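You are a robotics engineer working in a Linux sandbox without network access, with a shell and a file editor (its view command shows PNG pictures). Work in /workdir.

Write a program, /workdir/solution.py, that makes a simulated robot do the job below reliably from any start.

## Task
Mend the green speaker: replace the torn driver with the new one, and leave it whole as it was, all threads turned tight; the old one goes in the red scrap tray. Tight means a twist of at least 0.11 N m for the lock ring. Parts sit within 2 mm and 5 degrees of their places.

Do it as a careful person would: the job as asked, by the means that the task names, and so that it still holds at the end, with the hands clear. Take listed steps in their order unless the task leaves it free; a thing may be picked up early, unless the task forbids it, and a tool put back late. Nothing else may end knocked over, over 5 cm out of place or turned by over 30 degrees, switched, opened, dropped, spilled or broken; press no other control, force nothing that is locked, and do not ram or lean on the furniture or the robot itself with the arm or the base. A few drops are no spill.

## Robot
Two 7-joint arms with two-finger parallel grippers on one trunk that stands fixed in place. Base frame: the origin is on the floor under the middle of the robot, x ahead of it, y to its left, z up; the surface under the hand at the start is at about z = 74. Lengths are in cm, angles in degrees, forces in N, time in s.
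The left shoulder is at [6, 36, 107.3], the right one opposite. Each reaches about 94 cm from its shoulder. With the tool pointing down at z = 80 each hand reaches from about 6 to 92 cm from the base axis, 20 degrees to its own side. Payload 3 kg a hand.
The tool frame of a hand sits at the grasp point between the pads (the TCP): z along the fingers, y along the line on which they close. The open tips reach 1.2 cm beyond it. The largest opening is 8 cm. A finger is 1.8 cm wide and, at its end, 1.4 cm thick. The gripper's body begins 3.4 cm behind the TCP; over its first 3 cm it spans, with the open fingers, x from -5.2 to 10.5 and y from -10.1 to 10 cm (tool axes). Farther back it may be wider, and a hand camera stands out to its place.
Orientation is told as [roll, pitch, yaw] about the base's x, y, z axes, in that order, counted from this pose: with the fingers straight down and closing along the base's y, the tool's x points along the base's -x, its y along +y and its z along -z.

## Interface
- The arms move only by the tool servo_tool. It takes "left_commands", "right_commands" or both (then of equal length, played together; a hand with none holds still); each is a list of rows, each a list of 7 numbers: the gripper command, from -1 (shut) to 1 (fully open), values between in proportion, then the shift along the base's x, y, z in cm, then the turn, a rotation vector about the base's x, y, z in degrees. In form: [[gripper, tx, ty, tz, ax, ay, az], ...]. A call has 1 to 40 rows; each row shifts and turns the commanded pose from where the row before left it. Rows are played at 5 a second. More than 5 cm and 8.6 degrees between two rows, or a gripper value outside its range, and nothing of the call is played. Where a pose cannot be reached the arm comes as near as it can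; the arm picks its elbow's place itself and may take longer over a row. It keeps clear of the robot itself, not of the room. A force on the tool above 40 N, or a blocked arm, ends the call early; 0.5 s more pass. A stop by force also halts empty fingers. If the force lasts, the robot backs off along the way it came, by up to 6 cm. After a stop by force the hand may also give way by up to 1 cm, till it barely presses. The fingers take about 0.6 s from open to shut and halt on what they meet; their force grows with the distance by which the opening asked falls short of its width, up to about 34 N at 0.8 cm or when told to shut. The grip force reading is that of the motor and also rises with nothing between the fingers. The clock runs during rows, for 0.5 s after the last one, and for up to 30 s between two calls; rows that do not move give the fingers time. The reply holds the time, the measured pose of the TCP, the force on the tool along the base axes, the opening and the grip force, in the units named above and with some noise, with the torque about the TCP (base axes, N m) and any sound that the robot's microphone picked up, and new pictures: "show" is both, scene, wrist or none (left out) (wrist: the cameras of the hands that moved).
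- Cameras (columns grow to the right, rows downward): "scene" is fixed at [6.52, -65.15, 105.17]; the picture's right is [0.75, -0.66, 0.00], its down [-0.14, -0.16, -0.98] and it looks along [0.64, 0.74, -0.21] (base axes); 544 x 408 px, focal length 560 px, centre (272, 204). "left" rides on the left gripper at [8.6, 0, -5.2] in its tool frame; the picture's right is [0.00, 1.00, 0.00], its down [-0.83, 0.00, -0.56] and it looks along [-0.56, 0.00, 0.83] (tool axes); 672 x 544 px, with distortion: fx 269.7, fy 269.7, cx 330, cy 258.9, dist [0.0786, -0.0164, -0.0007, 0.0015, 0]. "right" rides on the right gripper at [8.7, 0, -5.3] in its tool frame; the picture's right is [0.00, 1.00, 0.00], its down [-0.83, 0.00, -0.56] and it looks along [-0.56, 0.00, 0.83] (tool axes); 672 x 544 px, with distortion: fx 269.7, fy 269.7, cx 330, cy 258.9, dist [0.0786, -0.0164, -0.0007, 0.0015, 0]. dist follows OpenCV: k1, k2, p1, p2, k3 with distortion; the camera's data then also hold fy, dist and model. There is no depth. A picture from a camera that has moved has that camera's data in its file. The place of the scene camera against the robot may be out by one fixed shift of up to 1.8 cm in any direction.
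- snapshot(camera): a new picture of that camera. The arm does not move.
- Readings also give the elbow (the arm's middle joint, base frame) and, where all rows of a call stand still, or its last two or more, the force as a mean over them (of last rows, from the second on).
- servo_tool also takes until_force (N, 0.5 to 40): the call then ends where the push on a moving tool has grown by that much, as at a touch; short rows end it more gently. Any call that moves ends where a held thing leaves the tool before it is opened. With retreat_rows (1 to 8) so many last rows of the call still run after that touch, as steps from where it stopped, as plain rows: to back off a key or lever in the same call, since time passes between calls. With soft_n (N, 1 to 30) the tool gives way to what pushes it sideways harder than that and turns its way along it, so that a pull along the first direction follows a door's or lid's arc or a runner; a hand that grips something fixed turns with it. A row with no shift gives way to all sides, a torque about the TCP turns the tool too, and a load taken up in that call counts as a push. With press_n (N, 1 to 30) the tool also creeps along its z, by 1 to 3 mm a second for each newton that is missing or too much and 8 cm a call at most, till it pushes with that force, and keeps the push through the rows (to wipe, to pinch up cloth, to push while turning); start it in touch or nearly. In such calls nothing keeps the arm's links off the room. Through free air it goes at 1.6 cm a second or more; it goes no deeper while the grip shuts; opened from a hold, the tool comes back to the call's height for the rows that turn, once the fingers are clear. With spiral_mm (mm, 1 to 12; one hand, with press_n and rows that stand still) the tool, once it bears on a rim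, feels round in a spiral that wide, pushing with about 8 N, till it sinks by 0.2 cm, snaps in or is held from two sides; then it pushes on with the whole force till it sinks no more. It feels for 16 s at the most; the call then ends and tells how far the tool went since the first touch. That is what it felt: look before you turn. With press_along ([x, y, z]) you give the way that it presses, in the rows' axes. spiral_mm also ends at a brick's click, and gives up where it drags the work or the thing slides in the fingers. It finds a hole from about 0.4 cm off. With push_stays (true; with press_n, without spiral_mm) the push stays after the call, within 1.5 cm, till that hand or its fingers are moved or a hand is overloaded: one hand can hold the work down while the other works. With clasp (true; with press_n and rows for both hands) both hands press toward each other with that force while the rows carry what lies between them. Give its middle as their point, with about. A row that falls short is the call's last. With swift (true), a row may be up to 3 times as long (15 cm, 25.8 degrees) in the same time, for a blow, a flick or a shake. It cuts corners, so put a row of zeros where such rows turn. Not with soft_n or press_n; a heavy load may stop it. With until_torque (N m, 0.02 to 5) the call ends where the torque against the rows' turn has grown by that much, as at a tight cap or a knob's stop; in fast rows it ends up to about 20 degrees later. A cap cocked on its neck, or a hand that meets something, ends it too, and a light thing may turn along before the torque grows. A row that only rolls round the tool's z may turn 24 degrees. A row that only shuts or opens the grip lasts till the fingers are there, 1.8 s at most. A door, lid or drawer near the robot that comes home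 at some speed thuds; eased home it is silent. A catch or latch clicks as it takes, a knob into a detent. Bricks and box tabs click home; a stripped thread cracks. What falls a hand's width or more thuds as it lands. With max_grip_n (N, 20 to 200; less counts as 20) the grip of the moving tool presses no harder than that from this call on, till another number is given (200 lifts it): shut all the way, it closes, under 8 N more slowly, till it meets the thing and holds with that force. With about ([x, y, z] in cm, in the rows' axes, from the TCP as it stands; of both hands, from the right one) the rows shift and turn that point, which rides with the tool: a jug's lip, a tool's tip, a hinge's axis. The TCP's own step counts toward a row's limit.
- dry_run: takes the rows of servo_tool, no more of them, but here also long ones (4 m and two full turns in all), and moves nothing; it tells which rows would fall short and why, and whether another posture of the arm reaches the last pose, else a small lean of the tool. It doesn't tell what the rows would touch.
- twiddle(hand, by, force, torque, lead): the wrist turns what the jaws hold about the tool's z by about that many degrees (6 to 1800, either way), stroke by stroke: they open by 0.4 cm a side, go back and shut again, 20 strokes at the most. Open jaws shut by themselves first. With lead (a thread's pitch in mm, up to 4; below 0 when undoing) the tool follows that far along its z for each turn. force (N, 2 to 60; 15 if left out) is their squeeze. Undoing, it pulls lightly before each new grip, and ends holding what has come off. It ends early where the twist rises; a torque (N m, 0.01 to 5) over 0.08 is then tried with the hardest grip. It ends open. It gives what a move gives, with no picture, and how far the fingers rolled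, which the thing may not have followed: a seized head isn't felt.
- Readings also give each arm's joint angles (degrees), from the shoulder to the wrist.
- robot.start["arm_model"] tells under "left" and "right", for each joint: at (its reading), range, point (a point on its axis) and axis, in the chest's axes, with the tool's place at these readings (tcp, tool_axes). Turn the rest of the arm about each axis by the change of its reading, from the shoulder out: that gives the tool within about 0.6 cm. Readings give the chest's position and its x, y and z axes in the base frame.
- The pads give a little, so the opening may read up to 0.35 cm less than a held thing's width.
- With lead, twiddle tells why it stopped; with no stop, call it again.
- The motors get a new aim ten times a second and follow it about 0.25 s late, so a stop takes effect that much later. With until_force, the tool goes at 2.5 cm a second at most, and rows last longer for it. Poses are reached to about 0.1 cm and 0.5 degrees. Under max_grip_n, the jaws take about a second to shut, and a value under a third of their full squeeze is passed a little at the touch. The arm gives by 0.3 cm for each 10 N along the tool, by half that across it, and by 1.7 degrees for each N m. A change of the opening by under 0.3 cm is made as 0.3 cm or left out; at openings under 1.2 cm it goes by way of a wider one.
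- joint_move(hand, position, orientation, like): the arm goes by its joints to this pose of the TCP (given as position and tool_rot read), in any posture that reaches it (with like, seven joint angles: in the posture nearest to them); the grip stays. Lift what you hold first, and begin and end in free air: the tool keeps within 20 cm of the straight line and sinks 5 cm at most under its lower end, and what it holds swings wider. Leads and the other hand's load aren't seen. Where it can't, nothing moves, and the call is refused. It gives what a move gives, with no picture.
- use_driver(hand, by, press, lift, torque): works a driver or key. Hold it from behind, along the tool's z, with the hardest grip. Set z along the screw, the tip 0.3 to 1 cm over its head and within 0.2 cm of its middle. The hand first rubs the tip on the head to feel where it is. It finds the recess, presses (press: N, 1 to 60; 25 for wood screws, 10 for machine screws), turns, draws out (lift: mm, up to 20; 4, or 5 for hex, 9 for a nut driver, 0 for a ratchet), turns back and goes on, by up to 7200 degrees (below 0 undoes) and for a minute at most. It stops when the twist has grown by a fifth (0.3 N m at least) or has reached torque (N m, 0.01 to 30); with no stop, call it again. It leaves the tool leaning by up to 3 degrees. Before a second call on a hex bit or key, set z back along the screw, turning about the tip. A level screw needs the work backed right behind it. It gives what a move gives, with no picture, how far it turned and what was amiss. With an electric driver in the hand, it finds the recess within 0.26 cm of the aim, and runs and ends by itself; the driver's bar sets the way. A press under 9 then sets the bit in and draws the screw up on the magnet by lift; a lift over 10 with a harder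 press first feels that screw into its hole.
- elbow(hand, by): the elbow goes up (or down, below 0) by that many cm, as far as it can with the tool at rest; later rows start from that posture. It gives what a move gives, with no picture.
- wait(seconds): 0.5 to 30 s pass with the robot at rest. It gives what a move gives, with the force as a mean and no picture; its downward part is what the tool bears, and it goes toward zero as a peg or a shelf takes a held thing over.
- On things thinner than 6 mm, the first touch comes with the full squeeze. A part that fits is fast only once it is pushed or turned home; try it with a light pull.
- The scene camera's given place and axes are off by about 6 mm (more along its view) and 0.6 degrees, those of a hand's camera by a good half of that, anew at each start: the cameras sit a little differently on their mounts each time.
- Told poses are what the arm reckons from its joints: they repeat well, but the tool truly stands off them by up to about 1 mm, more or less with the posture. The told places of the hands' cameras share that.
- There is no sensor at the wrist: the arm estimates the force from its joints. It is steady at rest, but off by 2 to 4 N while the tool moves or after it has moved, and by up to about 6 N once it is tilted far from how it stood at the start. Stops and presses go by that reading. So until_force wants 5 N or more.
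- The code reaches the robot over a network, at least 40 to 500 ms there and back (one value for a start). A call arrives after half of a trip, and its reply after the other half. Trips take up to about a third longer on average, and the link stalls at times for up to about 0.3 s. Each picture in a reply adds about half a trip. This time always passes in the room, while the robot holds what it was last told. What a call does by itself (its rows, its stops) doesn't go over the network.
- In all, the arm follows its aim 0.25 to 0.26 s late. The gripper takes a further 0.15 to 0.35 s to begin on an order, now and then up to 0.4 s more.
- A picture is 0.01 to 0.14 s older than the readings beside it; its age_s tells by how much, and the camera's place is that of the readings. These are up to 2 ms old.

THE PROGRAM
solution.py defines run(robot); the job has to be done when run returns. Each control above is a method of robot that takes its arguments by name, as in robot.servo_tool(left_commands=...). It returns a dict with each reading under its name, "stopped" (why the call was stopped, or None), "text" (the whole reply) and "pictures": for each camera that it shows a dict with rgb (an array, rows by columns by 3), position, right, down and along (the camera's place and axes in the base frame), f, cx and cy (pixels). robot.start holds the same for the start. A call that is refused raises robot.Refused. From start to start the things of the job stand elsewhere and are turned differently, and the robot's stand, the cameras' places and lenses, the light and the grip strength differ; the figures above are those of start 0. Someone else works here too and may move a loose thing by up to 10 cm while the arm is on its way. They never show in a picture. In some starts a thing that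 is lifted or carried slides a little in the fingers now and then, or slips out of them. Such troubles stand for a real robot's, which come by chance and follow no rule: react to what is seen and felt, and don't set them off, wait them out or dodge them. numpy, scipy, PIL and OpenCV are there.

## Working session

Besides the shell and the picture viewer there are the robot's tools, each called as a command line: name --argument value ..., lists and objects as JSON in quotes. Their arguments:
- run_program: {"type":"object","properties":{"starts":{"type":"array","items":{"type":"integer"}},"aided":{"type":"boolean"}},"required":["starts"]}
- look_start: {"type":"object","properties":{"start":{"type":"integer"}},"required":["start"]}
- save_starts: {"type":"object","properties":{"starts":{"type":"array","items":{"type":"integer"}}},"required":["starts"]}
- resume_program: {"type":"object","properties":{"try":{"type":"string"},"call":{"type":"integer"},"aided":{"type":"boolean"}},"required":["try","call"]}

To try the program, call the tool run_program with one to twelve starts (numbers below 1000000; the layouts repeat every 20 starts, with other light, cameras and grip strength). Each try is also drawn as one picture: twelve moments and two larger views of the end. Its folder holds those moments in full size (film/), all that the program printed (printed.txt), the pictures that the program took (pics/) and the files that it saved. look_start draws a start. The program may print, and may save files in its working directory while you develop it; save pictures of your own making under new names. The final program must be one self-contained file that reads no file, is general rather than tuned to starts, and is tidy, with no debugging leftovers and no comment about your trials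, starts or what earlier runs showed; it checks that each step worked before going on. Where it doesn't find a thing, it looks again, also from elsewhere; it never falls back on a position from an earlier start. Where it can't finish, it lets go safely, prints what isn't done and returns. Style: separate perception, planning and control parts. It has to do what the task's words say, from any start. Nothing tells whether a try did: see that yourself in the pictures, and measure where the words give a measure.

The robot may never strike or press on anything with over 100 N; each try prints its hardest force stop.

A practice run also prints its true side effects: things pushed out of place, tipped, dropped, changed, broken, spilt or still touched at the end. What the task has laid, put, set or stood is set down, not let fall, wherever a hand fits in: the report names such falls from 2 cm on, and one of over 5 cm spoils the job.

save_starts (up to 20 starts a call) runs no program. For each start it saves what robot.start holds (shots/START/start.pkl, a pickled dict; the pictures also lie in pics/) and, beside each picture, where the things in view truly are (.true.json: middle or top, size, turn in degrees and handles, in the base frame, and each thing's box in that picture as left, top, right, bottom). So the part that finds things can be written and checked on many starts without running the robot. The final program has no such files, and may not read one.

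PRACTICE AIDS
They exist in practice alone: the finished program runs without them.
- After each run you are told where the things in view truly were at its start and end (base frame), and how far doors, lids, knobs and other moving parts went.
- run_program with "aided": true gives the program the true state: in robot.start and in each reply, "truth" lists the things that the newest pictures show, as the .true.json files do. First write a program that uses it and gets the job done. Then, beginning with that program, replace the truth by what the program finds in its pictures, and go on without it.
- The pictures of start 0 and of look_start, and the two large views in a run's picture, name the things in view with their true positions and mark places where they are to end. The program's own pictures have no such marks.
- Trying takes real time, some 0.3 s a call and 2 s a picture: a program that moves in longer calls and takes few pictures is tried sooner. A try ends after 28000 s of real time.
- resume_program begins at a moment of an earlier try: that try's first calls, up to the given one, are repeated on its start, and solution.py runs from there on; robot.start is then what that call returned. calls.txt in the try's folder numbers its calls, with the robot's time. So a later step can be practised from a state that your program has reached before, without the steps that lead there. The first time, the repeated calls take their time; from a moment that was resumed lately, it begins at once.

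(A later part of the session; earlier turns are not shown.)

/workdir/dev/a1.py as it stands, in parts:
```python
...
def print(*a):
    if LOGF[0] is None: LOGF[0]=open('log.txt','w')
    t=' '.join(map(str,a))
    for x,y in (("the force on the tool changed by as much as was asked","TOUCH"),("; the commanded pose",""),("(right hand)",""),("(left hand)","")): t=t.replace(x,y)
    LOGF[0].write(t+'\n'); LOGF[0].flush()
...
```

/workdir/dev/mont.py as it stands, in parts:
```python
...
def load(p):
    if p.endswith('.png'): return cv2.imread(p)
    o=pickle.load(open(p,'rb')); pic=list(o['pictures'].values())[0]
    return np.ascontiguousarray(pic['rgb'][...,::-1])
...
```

View /workdir/view/a.png

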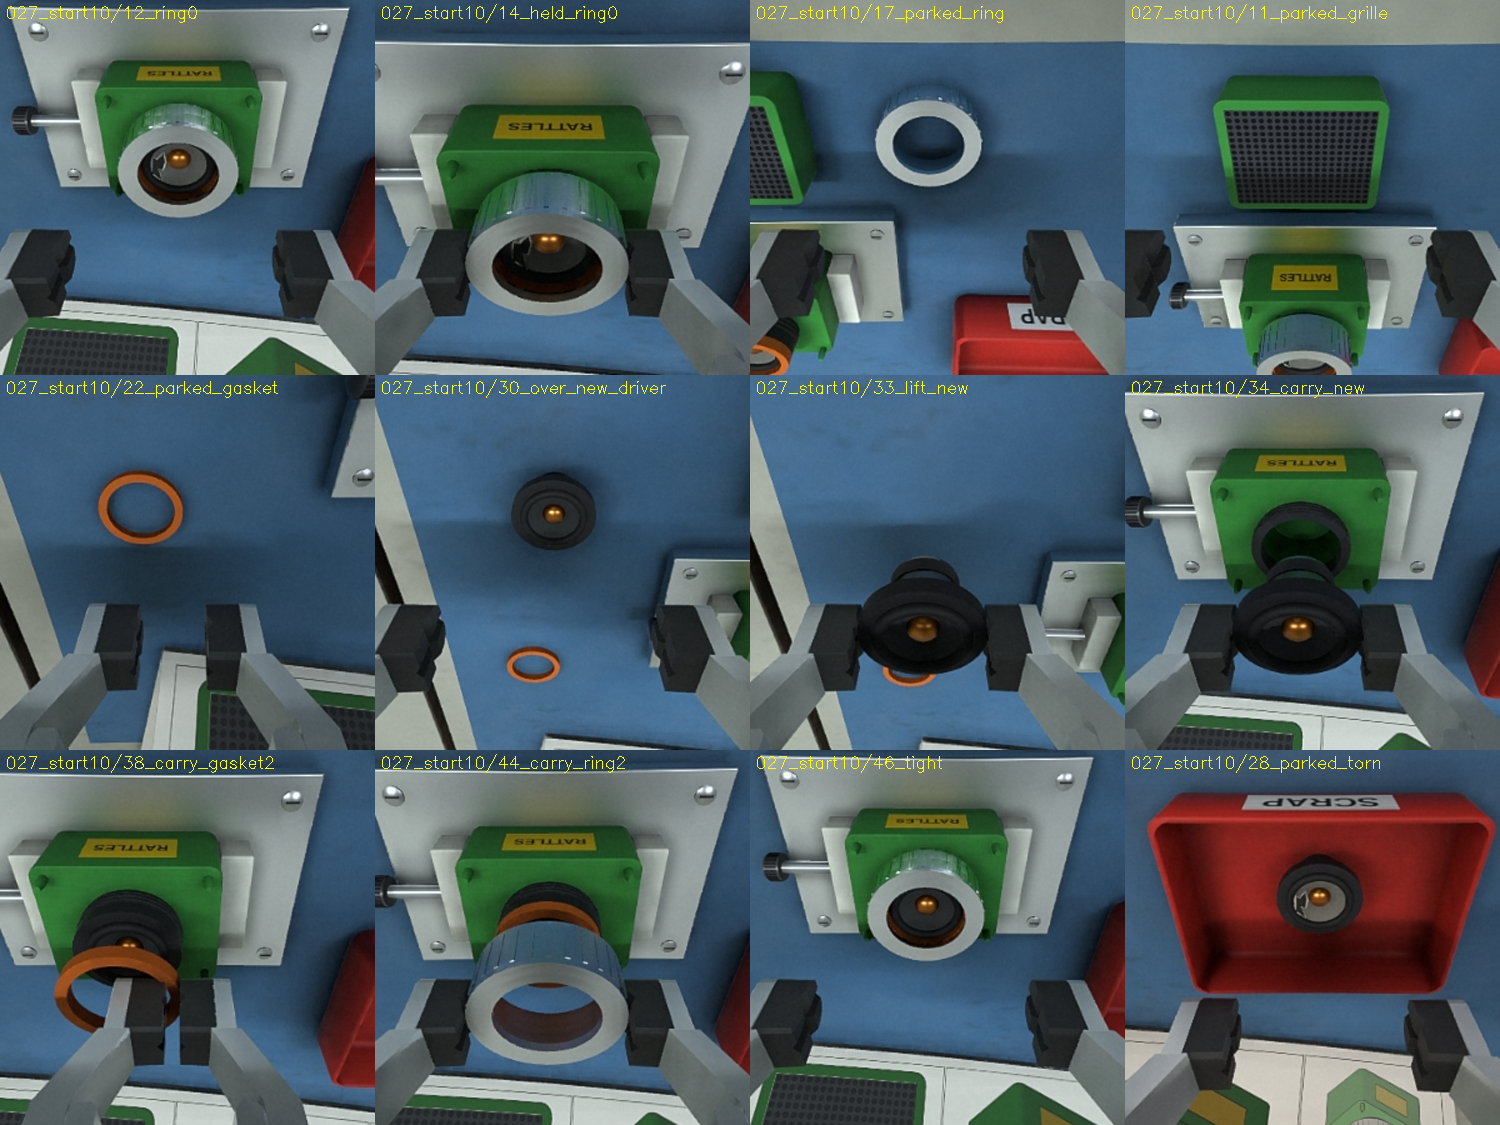

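```bash
cd /workdir && cat > dev/lay.py <<'EOF'
import json,glob,numpy as np
for s in range(20):
    T={}
    for f in glob.glob(f'shots/{s}/pics/*.true.json'):
        d=json.load(open(f)); d=d if isinstance(d,list) else d.get('things',d)
        for t in d: T[t['name']]=t
    for r in glob.glob(f'runs/02[67]_start{s}/01_ov0.pkl'):
        import pickle
        for t in pickle.load(open(r,'rb'))['truth']: T.setdefault(t['name'],t)
    c=lambda n:np.array(T[n]['centre'][:2]) if n in T else np.array([np.nan]*2)
    S=c('green grille'); R=np.array([6,-36]); L=np.array([6,36]); n=np.linalg.norm
    print(s,S,'new',np.round(c('new driver')-S,1),'leaf',np.round(c('leaflet')-S,0),T.get('leaflet',{}).get('yaw'),'R: S %.0f new %.0f tray %.0f | L: S %.0f new %.0f tray %.0f'%(n(S-R),n(c('new driver')-R),n(c('red scrap tray')-R),n(S-L),n(c('new driver')-L),n(c('red scrap tray')-L)))
print([(k,np.round(np.array(t['centre'])-np.r_[S,0]).tolist(),t.get('size')) for k,t in T.items()])
EOF
python3 dev/lay.py; python3 -c "
import pickle
o=pickle.load(open('runs/027_start10/03_cal0.pkl','rb')); p=o['pictures']['right']; print({k:v for k,v in p.items() if k!='rgb'}, type(p['position'])); print([k for k in o]); print(o['text'])"
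```

```text
0 [64.5 -8. ] new [ -7.8 -15.8] leaf [32. 11.] -100.0 R: S 65 new 52 tray 80 | L: S 73 new 78 tray 72
1 [54.5  2. ] new [  2.7 -13.6] leaf [34.  7.] -83.0 R: S 62 new 57 tray 79 | L: S 59 new 70 tray 59
2 [64.5  2. ] new [ -6.  -16.8] leaf [nan nan] None R: S 70 new 57 tray 86 | L: S 68 new 73 tray 69
3 [69.5 -8. ] new [  9.1 -10.4] leaf [nan nan] None R: S 69 new 75 tray 84 | L: S 77 new 91 tray 76
4 [ 54.5 -13. ] new [  1.5 -17.1] leaf [33.  3.] -95.0 R: S 54 new 50 tray 69 | L: S 69 new 83 tray 65
5 [59.5 -8. ] new [  1.6 -16. ] leaf [nan nan] None R: S 60 new 56 tray 76 | L: S 69 new 81 tray 67
6 [59.5  7. ] new [  3.9 -16.2] leaf [nan nan] None R: S 69 new 63 tray 86 | L: S 61 new 73 tray 63
7 [64.5 -3. ] new [11.3  2.9] leaf [nan nan] None R: S 67 new 78 tray 83 | L: S 70 new 79 tray 70
8 [69.5 -3. ] new [ 9.2 -8.8] leaf [nan nan] None R: S 72 new 77 tray 87 | L: S 75 new 87 tray 75
9 [64.5 -8. ] new [ -3.4 -10.7] leaf [29.  7.] -77.0 R: S 65 new 58 tray 80 | L: S 73 new 78 tray 72
10 [64.5 -3. ] new [ -8.7 -13.4] leaf [nan nan] None R: S 67 new 54 tray 83 | L: S 70 new 72 tray 70
11 [ 64.5 -13. ] new [ -0.8 -11.8] leaf [nan nan] None R: S 63 new 59 tray 78 | L: S 76 new 84 tray 74
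12 [ 74.5 -13. ] new [7.9 1.2] leaf [nan nan] None R: S 72 new 80 tray 86 | L: S 84 new 90 tray 83
13 [64.5 -8. ] new [ 12.6 -12.4] leaf [nan nan] None R: S 65 new 73 tray 80 | L: S 73 new 91 tray 72
14 [74.5 -3. ] new [10.3  0. ] leaf [nan nan] None R: S 76 new 85 tray 91 | L: S 79 new 88 tray 80
15 [54.5  2. ] new [ -3.1 -14.7] leaf [33.  8.] -100.0 R: S 62 new 51 tray 79 | L: S 59 new 67 tray 59
16 [64.5  2. ] new [10.7 -0.1] leaf [nan nan] None R: S 70 new 79 tray 86 | L: S 68 new 77 tray 69
17 [69.5 -3. ] new [-11.   -4.4] leaf [nan nan] None R: S 72 new 60 tray 87 | L: S 75 new 68 tray 75
18 [59.5 -3. ] new [10.8  0.2] leaf [26.  4.] -91.0 R: S 63 new 72 tray 79 | L: S 66 new 75 tray 65
19 [ 64.5 -13. ] new [-9.7 -3.9] leaf [nan nan] None R: S 63 new 52 tray 78 | L: S 76 new 72 tray 74
{'position': array([57.85, -3.04, 95.35]), 'right': array([-0.0026,  1.    , -0.002 ]), 'down': array([0.8268, 0.0033, 0.5625]), 'along': array([ 5.625e-01, -2.000e-04, -8.268e-01]), 'f': 269.7, 'cx': 330.0, 'cy': 258.9, 'fy': 269.7, 'dist': array([ 0.0786, -0.0164, -0.0007,  0.0015,  0.    ]), 'model': 'radial', 'age_s': 0.045} <class 'numpy.ndarray'>
['stopped', 'text', 'taken', 'truth', 'pictures']
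takenTraceback (most recent call last):
  File "/workdir/dev/lay.py", line 13, in <module>
    print([(k,np.round(np.array(t['centre'])-np.r_[S,0]).tolist(),t.get('size')) for k,t in T.items()])
                                ~^^^^^^^^^^
KeyError: 'centre'
```

```bash
cd /workdir && ls && ls dev && cat dev/base.py && ls runs | tail -40
```

```text
dev
pics
runs
shots
solution.py
start0
view
a1.py
base.py
e1.py
e10.py
e11.py
e12.py
e13.py
e2.py
e3.py
e4.py
e5.py
e6.py
e7.py
e8.py
e9.py
g1.py
g2.py
g3.py
g4.py
g5.py
gstat.py
lay.py
lib.py
mont.py
p
import numpy as np, cv2, pickle
from scipy.spatial.transform import Rotation as Rot
LOGF=[None]
def log(*a):
    if LOGF[0] is None: LOGF[0]=open('log.txt','w')
    t=' '.join(map(str,a))
    for x,y in (("the force on the tool changed by as much as was asked","TOUCH"),("; the commanded pose",""),("(right hand)",""),("(left hand)","")): t=t.replace(x,y)
    LOGF[0].write(t+'\n'); LOGF[0].flush()
SH={'right':np.array([6,-36,107.3]),'left':np.array([6,36,107.3])}
def rot(e): return Rot.from_rotvec([e[0],e[1],0],degrees=True)*Rot.from_euler('z',e[2],degrees=True)
def unrot(R):
    z=R.apply([0,0,1.]); ax=np.cross([0,0,1.],z); s=np.linalg.norm(ax)
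    v=ax/s*np.degrees(np.arctan2(s,z[2])) if s>1e-9 else np.zeros(3)
    return np.array([v[0],v[1],(Rot.from_rotvec(-v,degrees=True)*R).as_rotvec(degrees=True)[2]])
class Arm:
    def __init__(s,robot,hand):
        s.r=robot; s.h=hand; s.g=1.0; s.sync(robot.start)
    def sync(s,o):
        s.last=o; s.p=np.array(o[s.h+'_position'],float); e=unrot(Rot.from_euler('xyz',o[s.h+'_tool_rot'],degrees=True))
        J=o[s.h+'_joint angles']; az=np.degrees(np.arctan2(*(s.p-SH[s.h])[1::-1]))
        guess=(az-J[6]) if s.h=='right' else (az+J[6])
        e[2]+=360*np.round((guess-e[2])/360); s.e=e
        s.w=o[s.h+'_grip_width']; s.F=np.array(o[s.h+'_force']); s.M=np.array(o[s.h+'_moment'])
    def log(s,tag):
        o=s.last
        ex=[l[:130] for l in o['text'].split('\n') if not l.startswith(('left_','right_','time','chest','stops so','right joints','left joints'))]
        log(f"{o['time']:.0f}",tag,s.p.tolist(),np.round(s.e).astype(int).tolist(),'F',s.F.tolist(),'w',s.w,o[s.h+'_gripper_force'],ex or '')
    def rows(s,rows,**k):
        o=s.r.servo_tool(**{s.h+'_commands':[[s.g]+list(map(float,r)) for r in rows]},**k); s.sync(o)
        if ('reach' in o['text'] or 'passed its limit' in o['text']): s.log('  !')
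        return o
    def go(s,p=None,r=None,step=3.,still=1,**k):
        p=s.p if p is None else np.array(p,float); e=s.e if r is None else np.array(r,float)
        d=p-s.p; n=int(max(1,np.ceil(np.linalg.norm(d)/step),np.ceil(np.linalg.norm(e-s.e)/8)))
        Rs=[rot(s.e+(e-s.e)*i/n) for i in range(n+1)]
        rows=[[*(d/n),*np.degrees((Rs[i+1]*Rs[i].inv()).as_rotvec())] for i in range(n)]+[[0]*6]*still
        while rows:
            o=s.rows(rows[:40],**k); rows=rows[40:]
            if o['stopped']: break
        return o
    def settle(s,p,tol=0.045,n=4):
        for i in range(n):
            d=np.array(p)-s.p
            if (np.linalg.norm(d[:2])<tol and abs(d[2])<0.08) or np.linalg.norm(d)>1: break
            s.rows([[*d,0,0,0],[0]*6])
    def grip(s,w,**k):
        s.g=float(np.clip(w/4-1,-1,1)); return s.rows([[0]*6]*2,**k)
    def touch(s,dz,f=6,step=0.12):
        n=int(np.ceil(dz/step)); return s.rows([[0,0,-dz/n,0,0,0]]*n,until_force=f)
    def travel(s,p,r,zs=85):
        z=max(zs,p[2])
        if s.p[2]<z-0.3: s.go([s.p[0],s.p[1],z])
        s.go([p[0],p[1],z],r)
        if p[2]<z: s.go(p,r)
N=[0]; KNOWN={}
def snap(a,name=None,show=()):
    o=a.r.snapshot(camera=a.h)
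    if name: N[0]+=1; pickle.dump(dict(o),open(f'{N[0]:02d}_{name}.pkl','wb'))
    T={t['name']:t for t in o['truth']}; KNOWN.update(T)
    if show: log('     T',name,'; '.join(f"{k[:9]} {t['centre']} y{t['yaw']:.0f} t{t['tilt']}" for k,t in T.items() if any(q in k for q in show)))
    return T
def pos(n): return np.array(KNOWN[n]['centre'])
def opening(robot):
    """aided: grille and ring off"""
    a=Arm(robot,'right'); l=Arm(robot,'left')
    l.go([40,48,108],[0,0,0],step=4); a.sync(l.last)
    a.go([56,-8,102],[0,0,0],step=4); snap(a)
    S=pos('green grille')[:2]; P=lambda x,y,z:np.array([S[0]+x,S[1]+y,z])
    a.go(P(0,0,85)); snap(a)
    nd=pos('new driver')[:2]-S if 'new driver' in KNOWN else np.array([10,0])
    spots=[q for q in [(-10.5,0),(-10.5,9),(-10.5,-9),(-2,-15),(-10.5,-17),(6,-15)] if np.linalg.norm(np.array(q)-nd)>8.5]
    gs,rs,ks=spots[:3]
    for k in range(3):
        a.go(P(0,0,79.4)); a.settle(P(0,0,79.4)); a.grip(0)
        for i in range(6):
            o=a.rows([[0,0,0.15,0,0,0]]*2+[[0]*6]*2)
            if 'pop' in o['text']: break
        a.go(P(0,0,83.5)); a.go(P(*gs,83.5)); a.go(P(*gs,76.6)); a.touch(1.6); a.grip(8); a.go(a.p+[0,0,8]); a.go(P(0,0,84)); snap(a)
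        if np.linalg.norm(pos('green grille')[:2]-S)>5: break
    a.grip(6.2); a.go(P(0,0,79.9)); a.settle(P(0,0,79.9)); a.grip(0)
    for i in range(3):
        o=robot.twiddle(hand='right',by=-1000,force=20,lead=-2); a.sync(o)
        if 'come off' in o['text']: break
    a.g=-1; a.grip(0,max_grip_n=200)
    for k in range(4):
        a.go(a.p+[0,0,2.2],step=0.5); a.go(None,[0,0,0])
        if a.w>4: a.go(P(*rs,a.p[2])); a.go(P(*rs,76.8)); a.touch(1.6)
        a.grip(6.5); a.go([a.p[0],a.p[1],85]); a.go(P(-3,0,86)); snap(a); c=pos('lock ring')
        if np.linalg.norm(c[:2]-S)>5: break
        log('ring slipped',c-P(0,0,0),KNOWN['lock ring']['tilt']); a.go([c[0],c[1],83]); a.go([c[0],c[1],max(79.9,c[2]+1.0)]); a.grip(0)
    return a,l,S,P,gs,rs,ks
026_start1
026_start2
026_start3
026_start4
027_start10
027_start11
027_start12
027_start13
027_start14
027_start5
027_start6
027_start7
027_start8
027_start9
028_start11
028_start5
028_start6
028_start7
028_start8
028_start9
029_start11
029_start12
029_start5
029_start7
029_start8
029_start9
030_start11
030_start5
030_start7
030_start9
031_start11
031_start5
031_start9
032_start11
033_start11
033_start5
033_start6
033_start7
033_start8
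033_start9
```

```bash
cd /workdir && cat dev/a1.py && cat dev/g5.py && cat dev/mont.py
```

```text
import numpy as np, cv2, pickle
from scipy.spatial.transform import Rotation as Rot
LOGF=[None]
def print(*a):
    if LOGF[0] is None: LOGF[0]=open('log.txt','w')
    t=' '.join(map(str,a))
    for x,y in (("the force on the tool changed by as much as was asked","TOUCH"),("; the commanded pose",""),("(right hand)",""),("(left hand)","")): t=t.replace(x,y)
    LOGF[0].write(t+'\n'); LOGF[0].flush()
SH={'right':np.array([6,-36,107.3]),'left':np.array([6,36,107.3])}
def ori(yaw,pitch=0,roll=0): return Rot.from_euler('xyz',[roll,pitch,yaw],degrees=True)
class Arm:
    def __init__(s,robot,hand):
        s.r=robot; s.h=hand; s.g=1.0; s.sync(robot.start)
    def sync(s,o):
        s.last=o; s.p=np.array(o[s.h+'_position'],float); e=np.array(o[s.h+'_tool_rot'],float)
        J=o[s.h+'_joint angles']; az=np.degrees(np.arctan2(*(s.p-SH[s.h])[1::-1]))
        guess=(az-J[6]) if s.h=='right' else (az+J[6])
        e[2]+=360*np.round((guess-e[2])/360); s.e=e
        s.w=o[s.h+'_grip_width']; s.F=np.array(o[s.h+'_force'])
    def log(s,tag):
        o=s.last
        ex=[l[:110] for l in o['text'].split('\n') if not l.startswith(('left_','right_','time','chest','stops so','right joints','left joints'))]
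        print(f"{o['time']:.0f}",tag,s.p.tolist(),np.round(s.e).tolist(),'F',s.F.tolist(),'w',s.w,o[s.h+'_gripper_force'],ex or '')
    def rows(s,rows,**k):
        o=s.r.servo_tool(**{s.h+'_commands':[[s.g]+list(map(float,r)) for r in rows]},**k); s.sync(o)
        if ('left the tool' in o['text'] or 'reach' in o['text'] or 'heard' in o['text'] or (o['stopped'] and 'until_force' not in k)): s.log('  !')
        return o
    def go(s,p=None,r=None,step=3.,still=1,**k):
        p=s.p if p is None else np.array(p,float); e=s.e if r is None else np.array(r,float)
        d=p-s.p; n=int(max(1,np.ceil(np.linalg.norm(d)/step),np.ceil(np.linalg.norm(e-s.e)/8)))
        Rs=[Rot.from_euler('xyz',s.e+(e-s.e)*i/n,degrees=True) for i in range(n+1)]
        rows=[[*(d/n),*np.degrees((Rs[i+1]*Rs[i].inv()).as_rotvec())] for i in range(n)]+[[0]*6]*still
        while rows:
            o=s.rows(rows[:40],**k); rows=rows[40:]
            if o['stopped']: break
        return o
    def settle(s,p,tol=0.045,n=4):
        for i in range(n):
            d=np.array(p)-s.p
            if np.linalg.norm(d[:2])<tol and abs(d[2])<0.08: break
            s.rows([[*d,0,0,0],[0]*6])
    def grip(s,w,**k):
        s.g=float(np.clip(w/4-1,-1,1)); return s.rows([[0]*6]*2,**k)
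    def touch(s,dz,f=6,step=0.12):
        n=int(np.ceil(dz/step)); return s.rows([[0,0,-dz/n,0,0,0]]*n,until_force=f)
    def travel(s,p,r,zs=85):
        z=max(zs,p[2])
        if s.p[2]<z-0.3: s.go([s.p[0],s.p[1],z])
        s.go([p[0],p[1],z],r)
        if p[2]<z: s.go(p,r)
N=[0]
def snap(a,name,show=()):
    o=a.r.snapshot(camera=a.h); N[0]+=1
    pickle.dump(dict(o),open(f'{N[0]:02d}_{name}.pkl','wb'))
    T={t['name']:t for t in o['truth']}; KNOWN.update(T)
    if show: print('     T',name,'; '.join(f"{k[:9]} {t['centre']} y{t['yaw']:.0f} t{t['tilt']}" for k,t in T.items() if any(q in k for q in show)))
    return T
KNOWN={}
def pos(n): return np.array(KNOWN[n]['centre'])
def lean_for(h,pts):
    for L in (0,10,15,20,25,30):
        ok=True
        for p in pts:
            a=np.radians(L); d=np.linalg.norm((p-SH[h])[:2])-8.8*np.cos(a)-20.7*np.sin(a); z=p[2]+20.7*np.cos(a)-8.8*np.sin(a)-107.3
            ok&=np.hypot(d,z)<70.3
        if ok: return L
    return 30
def tipoff(e): return -1.2*Rot.from_euler('xyz',e,degrees=True).apply([0,0,-1])
def pick_round(a,name,ztip,e,wopen):
    c=pos(name); off=tipoff(e)
    a.grip(wopen); a.travel([c[0],c[1],ztip+6]+off,e); snap(a,'over_'+name.replace(' ','_'),[name]); c=pos(name)
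    a.go([c[0],c[1],ztip+2]+off,e); snap(a,'near_'+name.replace(' ','_')); c=pos(name)
    a.go([c[0],c[1],ztip]+off,e); a.settle([c[0],c[1],ztip]+off); a.grip(0,max_grip_n=200); a.log('grip '+name); snap(a,'held_'+name.replace(' ','_'))
def lift(a,name,ztip,e,wopen,dz,pick=pick_round):
    for k in range(4):
        pick(a,name,ztip,e,wopen); w=a.w; o=a.go(a.p+[0,0,dz],step=1)
        if 'left the tool' not in o['text'] and abs(a.w-w)<0.3: return
        a.grip(wopen); a.go(a.p+[0,0,4]); snap(a,'slipped',[name])
def run(robot):
    a=Arm(robot,'right'); l=Arm(robot,'left')
    l.go([40,48,108],[0,0,0],step=4); a.sync(l.last)
    a.go([56,-8,102],[0,0,0],step=4); snap(a,'ov0',['new','tray'])
    S=pos('green grille')[:2]; P=lambda x,y,z:np.array([S[0]+x,S[1]+y,z]); print('S',S)
    a.go(P(0,-12,100),[0,15,20]); snap(a,'ov1',['new','tray'])
    a.go(P(2,0,90),[0,0,0]); snap(a,'cal0')
    a.go(P(3,0,90),[0,20,0]); snap(a,'cal1')
    a.go(P(0,0,88),[0,0,90]); snap(a,'cal2')
    a.go(P(0,0,88),[0,0,180]); snap(a,'cal3')
    a.go(P(0,0,85),[0,0,0]); snap(a,'cal4')
    nd=pos('new driver')[:2]-S
    spots=[q for q in [(-10.5,0),(-10.5,9),(-10.5,-9),(-2,-15),(-10.5,-17),(6,-15)] if np.linalg.norm(np.array(q)-nd)>8.5]
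    gs,rs,ks=spots[:3]
    # grille
    a.go(P(0,0,79.4)); a.settle(P(0,0,79.4)); a.grip(0); a.log('grip grille'); snap(a,'held_grille0')
    for i in range(6):
        o=a.rows([[0,0,0.15,0,0,0]]*2+[[0]*6]*2); a.log('pull')
        if 'pop' in o['text']: break
    a.go(P(0,0,83.5)); snap(a,'lift_grille',['grille']); a.go(P(*gs,83.5)); a.go(P(*gs,76.6)); snap(a,'carry_grille',['grille']); a.touch(1.6); a.log('set grille'); a.grip(8); a.go(a.p+[0,0,6]); snap(a,'parked_grille',['grille'])
    # ring
    a.grip(6.2); a.travel(P(0,0,84),[0,0,0]); snap(a,'ring0'); a.go(P(0,0,84),[0,0,180]); snap(a,'ring180'); a.go(P(0,0,84),[0,0,0])
    a.go(P(0,0,79.9)); a.settle(P(0,0,79.9)); a.grip(0); a.log('grip ring'); snap(a,'held_ring0')
    for i in range(3):
        o=robot.twiddle(hand='right',by=-1000,force=20,lead=-2); a.sync(o); a.log('undo')
        if 'come off' in o['text']: break
    a.g=-1; a.go(a.p+[0,0,2.2],step=0.5); a.go(None,[0,0,0]); snap(a,'lift_ring',['ring']); a.go(P(*rs,a.p[2])); a.go(P(*rs,76.8)); snap(a,'carry_ring',['ring']); a.touch(1.6); a.log('set ring'); a.grip(6.2); a.go(a.p+[0,0,6]); snap(a,'parked_ring',['ring'])
    # gasket
    a.grip(1.9); a.travel(P(0,1.65,83),[0,0,0],83); snap(a,'gasket0',['gasket','torn'])
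    for i in range(6):
        a.go(P(0,1.65,81.1),[0,0,0]); a.settle(P(0,1.65,81.1)); a.touch(1.2,5,0.1); a.log('touch torn'); a.grip(0); a.log('grip gasket')
        if a.w>0.25:
            a.rows([[0,0,0,3.5,0,0]]*4+[[0,0,0.3,0,0,0]]*4,about=[0,-1.5,-1.2]); a.log('peel')
        snap(a,'peel',['gasket','torn'])
        if a.w>0.25 and pos('torn driver')[2]<78.05: break
        if a.w>0.25: a.go(P(0,1.65,81.5),[0,0,0]); a.go(P(0,1.65,80.6),step=0.3)
        a.grip(1.9); a.go(a.p+[0,0,1])
    a.go(P(0,1.65,82.5),[0,0,0]); snap(a,'lift_gasket',['gasket']); a.go(P(ks[0],ks[1]+1.65,82.5)); a.go(P(ks[0],ks[1]+1.65,76.5)); snap(a,'carry_gasket',['gasket']); a.go(P(ks[0],ks[1]+1.65,75.55),step=0.3); a.log('set gasket'); a.grip(1.9); a.go(a.p+[0,0,6]); snap(a,'parked_gasket',['gasket'])
    # torn driver
    tr=pos('red scrap tray'); tr[2]=77.5
    b=a; L=lean_for('right',[tr+[-1,-2.5,0]]); tgt=tr+[-1,-2.5,0]
    if L>0:
        a.travel([45,-35,100],[0,0,0]); l.sync(a.last); b=l; tgt=tr+[-1,0,0]; L=lean_for('left',[P(0,0,79.8),tgt]); l.go(P(-5,5,92))
    e=[0,0,0] if L==0 else [0,L,-180]; print('torn by',b.h,L)
    lift(b,'torn driver',78.58,e,5.4,3.5); off=tipoff(e); snap(b,'lift_torn',['torn']); b.go([tgt[0],tgt[1],82.1]+off); b.go([tgt[0],tgt[1],77.3]+off); snap(b,'carry_torn',['torn']); b.touch(1.6); b.log('set torn'); b.grip(5); b.go(b.p+[0,0,6]); snap(b,'parked_torn',['torn'])
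    if b is l: l.travel([40,48,108],[0,0,0],95); a.sync(l.last); a.go(P(-5,-8,92))
    # new driver
    a.travel(P(0,0,86),[0,0,0]); snap(a,'empty',['new'])
    c=pos('new driver'); L=lean_for('right',[c+[0,0,1.7]]); e=[0,0,0] if L==0 else [0,L,180]; print('new',L); off=tipoff(e)
    lift(a,'new driver',75.75,e,6.5,5.8); snap(a,'lift_new',['new']); a.go(P(0,0,81.55)+off); snap(a,'carry_new',['new']); d=np.r_[S-pos('new driver')[:2],0]
    a.go(a.p+d+[0,0,-1]); a.touch(2.6); a.log('set new'); a.grip(5.2); a.go(a.p+[0,0,4]); snap(a,'seated_new',['new'])
    # gasket
    c=pos('orange gasket'); a.grip(1.9); a.travel([c[0],c[1]+1.65,81],[0,0,0],84); snap(a,'over_gasket',['gasket']); c=pos('orange gasket')
    a.go([c[0],c[1]+1.65,76]); a.settle([c[0],c[1]+1.65,76]); a.touch(1.2,5,0.1); a.log('mat'); a.go(a.p+[0,0,0.12]); a.grip(0); a.log('grip gasket'); snap(a,'held_gasket',['gasket'])
    a.go(a.p+[0,0,6.5],step=1); a.go(P(0,1.65,81.8)); snap(a,'carry_gasket2',['gasket']); d=np.r_[S-pos('orange gasket')[:2],0]; q=a.p+d+[0,0,-0.7]
    a.go(q); a.settle(q); a.touch(1.2,5,0.1); a.log('set gasket'); a.grip(1.9); a.go(a.p+[0,0,2]); snap(a,'seated_gasket',['gasket'])
    a.grip(2.6); a.go(P(0,0,81.2)); a.touch(1.0,10); a.log('press gasket'); a.go(a.p+[0,0,3]); snap(a,'pressed_gasket',['gasket','new'])
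    # ring
    lift(a,'lock ring',74.65,[0,0,0],6.4,6.5); a.go(P(0,0,82.3)); snap(a,'carry_ring2',['ring']); d=np.r_[S-pos('lock ring')[:2],0]; q=a.p+d+[0,0,-0.6]
    a.go(q); a.settle(q); a.touch(1.8,8); a.log('set ring'); snap(a,'set_ring',['ring'])
    for i in range(3):
        o=robot.twiddle(hand='right',by=1000,force=20,lead=2,torque=0.2); a.sync(o); a.log('tighten')
        if 'torque asked' in o['text']: break
    a.g=0.6; a.go(a.p+[0,0,4]); a.go(None,[0,0,0]); snap(a,'tight',['ring'])
    # grille
    e=[0,0,(KNOWN['green grille']['yaw']+90+90)%180-90]
    lift(a,'green grille',74.45,e,8,7.5); a.go(P(0,0,83),[0,0,0]); snap(a,'carry_grille2',['grille']); d=np.r_[S-pos('green grille')[:2],0]; q=a.p+d+[0,0,-1.6]
    a.go(q); a.settle(q); a.touch(2.5,8); a.log('set grille'); snap(a,'set_grille',['grille'])
    a.touch(1.2,25); a.log('push grille'); a.grip(8); a.go(a.p+[0,0,5]); snap(a,'end',['grille','ring','new','gasket'])
    a.go(P(-8,-10,98))
def trial(a,P,kind,ang,piv,shift,dy,dx,pz=0,rate=3.0,press=0):
    a.go(P(dx,1.65+dy,81.1),[0,0,0]); a.settle(P(dx,1.65+dy,81.1)); a.touch(1.2,5,0.1); z0=a.p[2]
    a.grip(0); w0=a.w; z1=a.p[2]
    n=int(np.ceil(ang/int(kind[1:]))); t=np.radians(ang)
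    rows=([[0,0,pz/2,0,0,0]]*2 if kind[0]=='L' else [])+[[0,shift/n,0 if kind[0]=='L' else pz/n,ang/n,0,0]]*n+[[0]*6]+[[0,-shift/6,(1.3-pz)/6,-ang/6,0,0]]*6
    o=a.rows(rows,about=[0,-1.5+piv,-1.2]); st=(o['stopped'] or '')[:60] if isinstance(o['stopped'],str) else o['stopped']
    row=[l for l in o['text'].split('\n') if l.startswith('stopped')]
    w1=a.w; T=snap(a); G=KNOWN['orange gasket']; D=KNOWN['torn driver']
    held=w1>0.25 and G['centre'][2]>79.9
    res='OK' if held and D['centre'][2]<78.05 else 'BOTH' if held else 'LOST'
    if res=='LOST' and (np.linalg.norm(np.array(G['centre'])-P(0,0,79.2))>0.4): res='FLUNG'
    log('R',res,kind,ang,piv,shift,pz,round(dy,2),round(dx,2),'|',z0,z1,w0,w1,np.round(np.array(G['centre'])-P(0,0,0),1).tolist(),G['tilt'],D['centre'][2],D['tilt'],row[0][11:50] if row else '')
    if held:
        a.go(P(dx,1.65+dy,81.9),[0,0,0]); snap(a); d=P(0,0,0)-pos('orange gasket'); d[2]=0
        a.go(a.p+d+[0,0,-0.8]); a.touch(1.0,5,0.1)
    a.grip(1.9); a.go(a.p+[0,0,1.0])
    for k in range(3):
        snap(a); G=KNOWN['orange gasket']; c=pos('orange gasket')
        if c[2]<79.25 and G['tilt']<1 and np.linalg.norm((c-P(0,0,0))[:2])<0.15: return True
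        if c[2]<79 or c[2]>79.8 or KNOWN['torn driver']['tilt']>3: return False
        off=np.linalg.norm((c-P(0,0,0))[:2])
        if off>0.12 or k==1:
            for yaw in (0,90):
                a.grip(6); a.go(P(0,0,82),[0,0,yaw]); a.go(P(0,0,80.25)); a.settle(P(0,0,80.25)); a.grip(3.9); a.grip(3.6);a.grip(5); a.go(P(0,0,81.5))
        a.grip(2.4); a.go(P(0,0,81.4),[0,0,0]); a.touch(1.2,10,0.1); a.go(a.p+[0,0,1]); a.grip(1.9)
    return False
def run(robot):
    a,l,S,P,gs,rs,ks=opening(robot)
    a.grip(1.9); a.go(P(0,1.65,83),[0,0,0])
    rng=np.random.default_rng(int(abs(S[0]*100+S[1]*7+robot.start['right_position'][0]*1000)))
    V=[('L3',24,-2,0,0.3),('L3',24,-2,0.2,0.3),('L3',24,-1,0,0.5),('L3',24,-1,0.2,0.5),('g3',24,-2,0.25,0.3),('g3',24,-2,0.1,0),('g3',24,-2,0.25,0),('L3',18,-2,0.35,0.3),('g2',16,-2,0.2,0.2),('L3',30,-2,0.2,0.3)]
    for rep in range(3):
        for i in rng.permutation(len(V)):
            k,ang,piv,sh,pz=V[i]
            if not trial(a,P,k,ang,piv,sh,rng.normal(0,0.03),rng.normal(0,0.03),pz): log('no reset'); return
import sys,pickle,cv2,numpy as np
def load(p):
    if p.endswith('.png'): return cv2.imread(p)
    o=pickle.load(open(p,'rb')); pic=list(o['pictures'].values())[0]
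    return np.ascontiguousarray(pic['rgb'][...,::-1])
if __name__=='__main__':
    # out cols scale crop files...
    out,cols,sc,crop=sys.argv[1],int(sys.argv[2]),float(sys.argv[3]),sys.argv[4]
    ims=[]
    for p in sys.argv[5:]:
        im=load(p)
        if crop!='-':
            x0,y0,x1,y1=map(int,crop.split(',')); im=im[y0:y1,x0:x1]
        im=cv2.resize(im,None,fx=sc,fy=sc,interpolation=cv2.INTER_CUBIC if sc>1 else cv2.INTER_AREA)
        cv2.putText(im,'/'.join(p.split('/')[-2:])[:-4],(5,18),0,0.55,(0,255,255),1)
        ims.append(im)
    H=max(i.shape[0] for i in ims); W=max(i.shape[1] for i in ims)
    ims=[np.pad(i,((0,H-i.shape[0]),(0,W-i.shape[1]),(0,0))) for i in ims]
    while len(ims)%cols: ims.append(ims[0]*0)
    cv2.imwrite(out,np.vstack([np.hstack(ims[i:i+cols]) for i in range(0,len(ims),cols)]))
```

```bash
cd /workdir && ls runs/027_start5 && ls dev/p && python3 dev/mont.py view/a.png 3 0.75 - runs/027_start5/0[1-9]_*.pkl
```

```text
01_ov0.pkl
02_ov1.pkl
03_cal0.pkl
04_cal1.pkl
05_cal2.pkl
06_cal3.pkl
07_cal4.pkl
08_held_grille0.pkl
09_lift_grille.pkl
10_carry_grille.pkl
11_parked_grille.pkl
12_ring0.pkl
13_ring180.pkl
14_held_ring0.pkl
15_lift_ring.pkl
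16_carry_ring.pkl
17_parked_ring.pkl
18_gasket0.pkl
19_peel.pkl
20_peel.pkl
21_lift_gasket.pkl
22_carry_gasket.pkl
23_parked_gasket.pkl
24_over_torn_driver.pkl
25_near_torn_driver.pkl
26_held_torn_driver.pkl
27_lift_torn.pkl
28_carry_torn.pkl
29_parked_torn.pkl
30_empty.pkl
31_over_new_driver.pkl
32_near_new_driver.pkl
33_held_new_driver.pkl
34_lift_new.pkl
35_carry_new.pkl
36_seated_new.pkl
37_over_gasket.pkl
38_held_gasket.pkl
39_carry_gasket2.pkl
40_seated_gasket.pkl
41_pressed_gasket.pkl
42_over_lock_ring.pkl
43_near_lock_ring.pkl
44_held_lock_ring.pkl
45_carry_ring2.pkl
46_set_ring.pkl
47_tight.pkl
48_over_green_grille.pkl
49_near_green_grille.pkl
50_held_green_grille.pkl
51_carry_grille2.pkl
52_set_grille.pkl
53_end.pkl
calls.txt
film
film.png
log.txt
pics
printed.txt
solution.py
```

View /workdir/view/a.png

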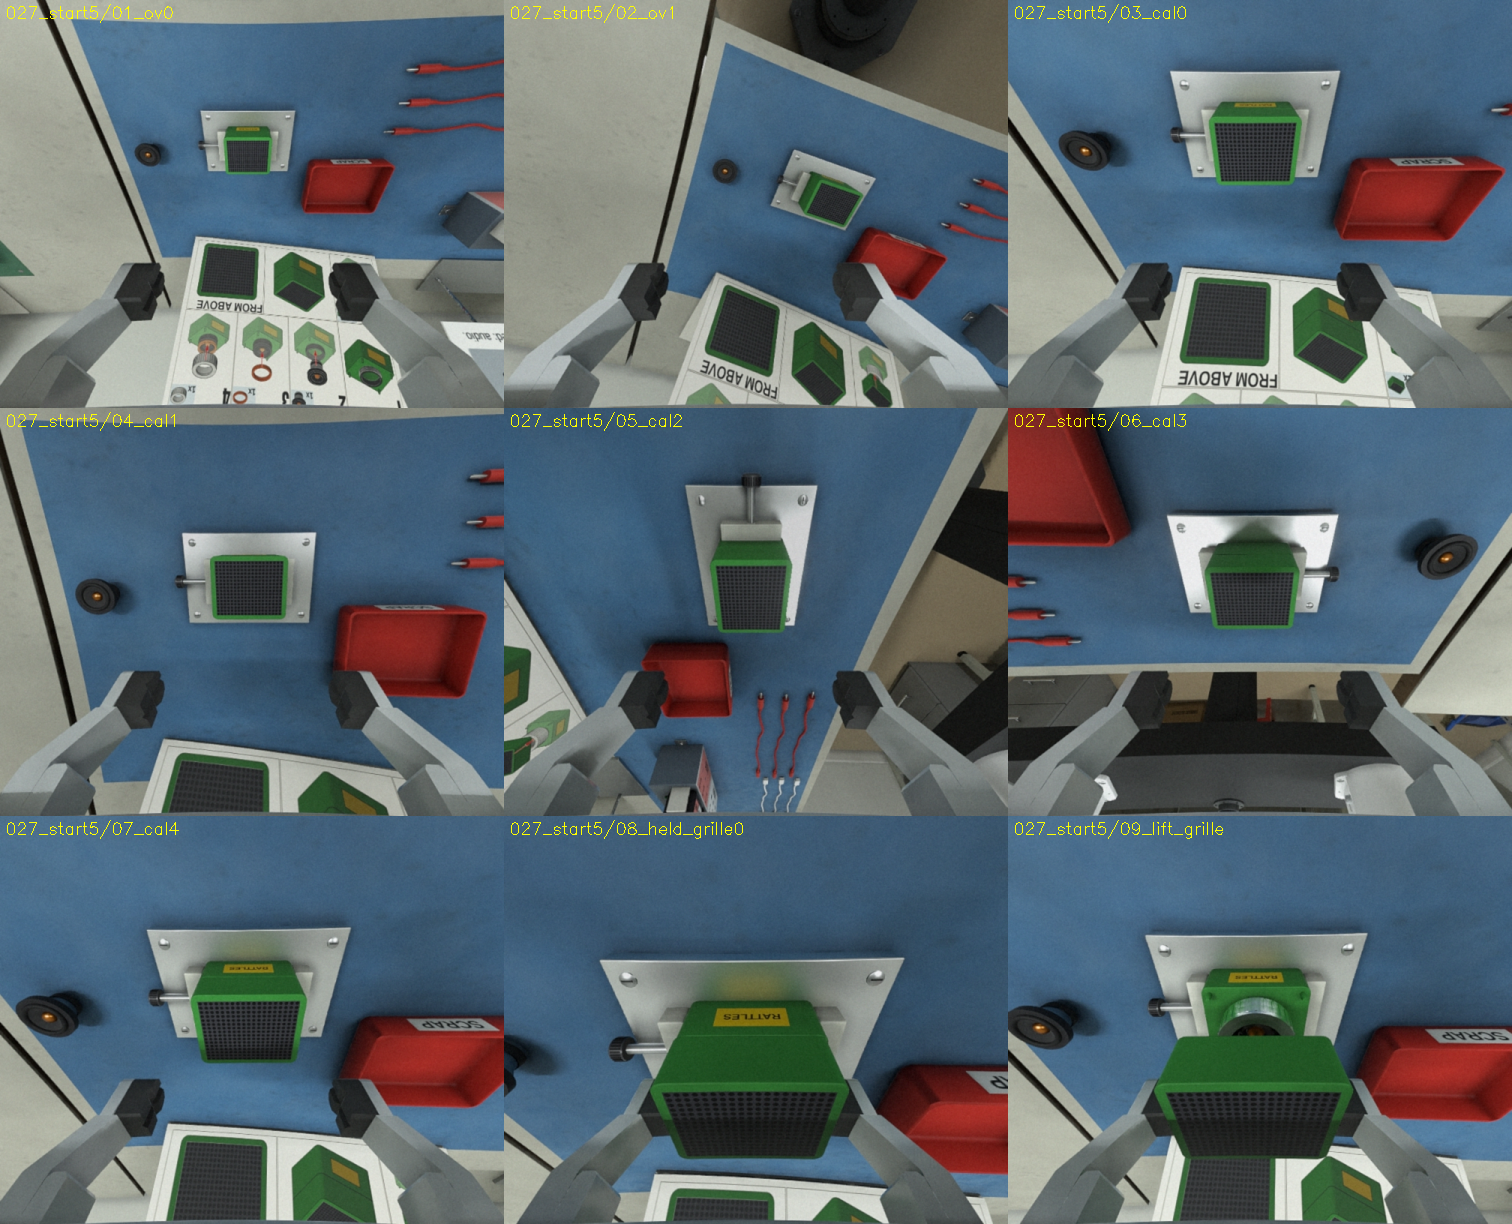

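```bash
cd /workdir && python3 dev/mont.py view/a.png 4 0.72 60,60,600,544 runs/027_start5/1[0-9]_*.pkl runs/027_start5/2[0-5]_*.pkl; python3 dev/mont.py view/b.png 4 0.72 60,60,600,544 runs/027_start5/2[6-9]_*.pkl runs/027_start5/3[0-9]_*.pkl runs/027_start5/4[01]_*.pkl
```

```text
(no output)
```

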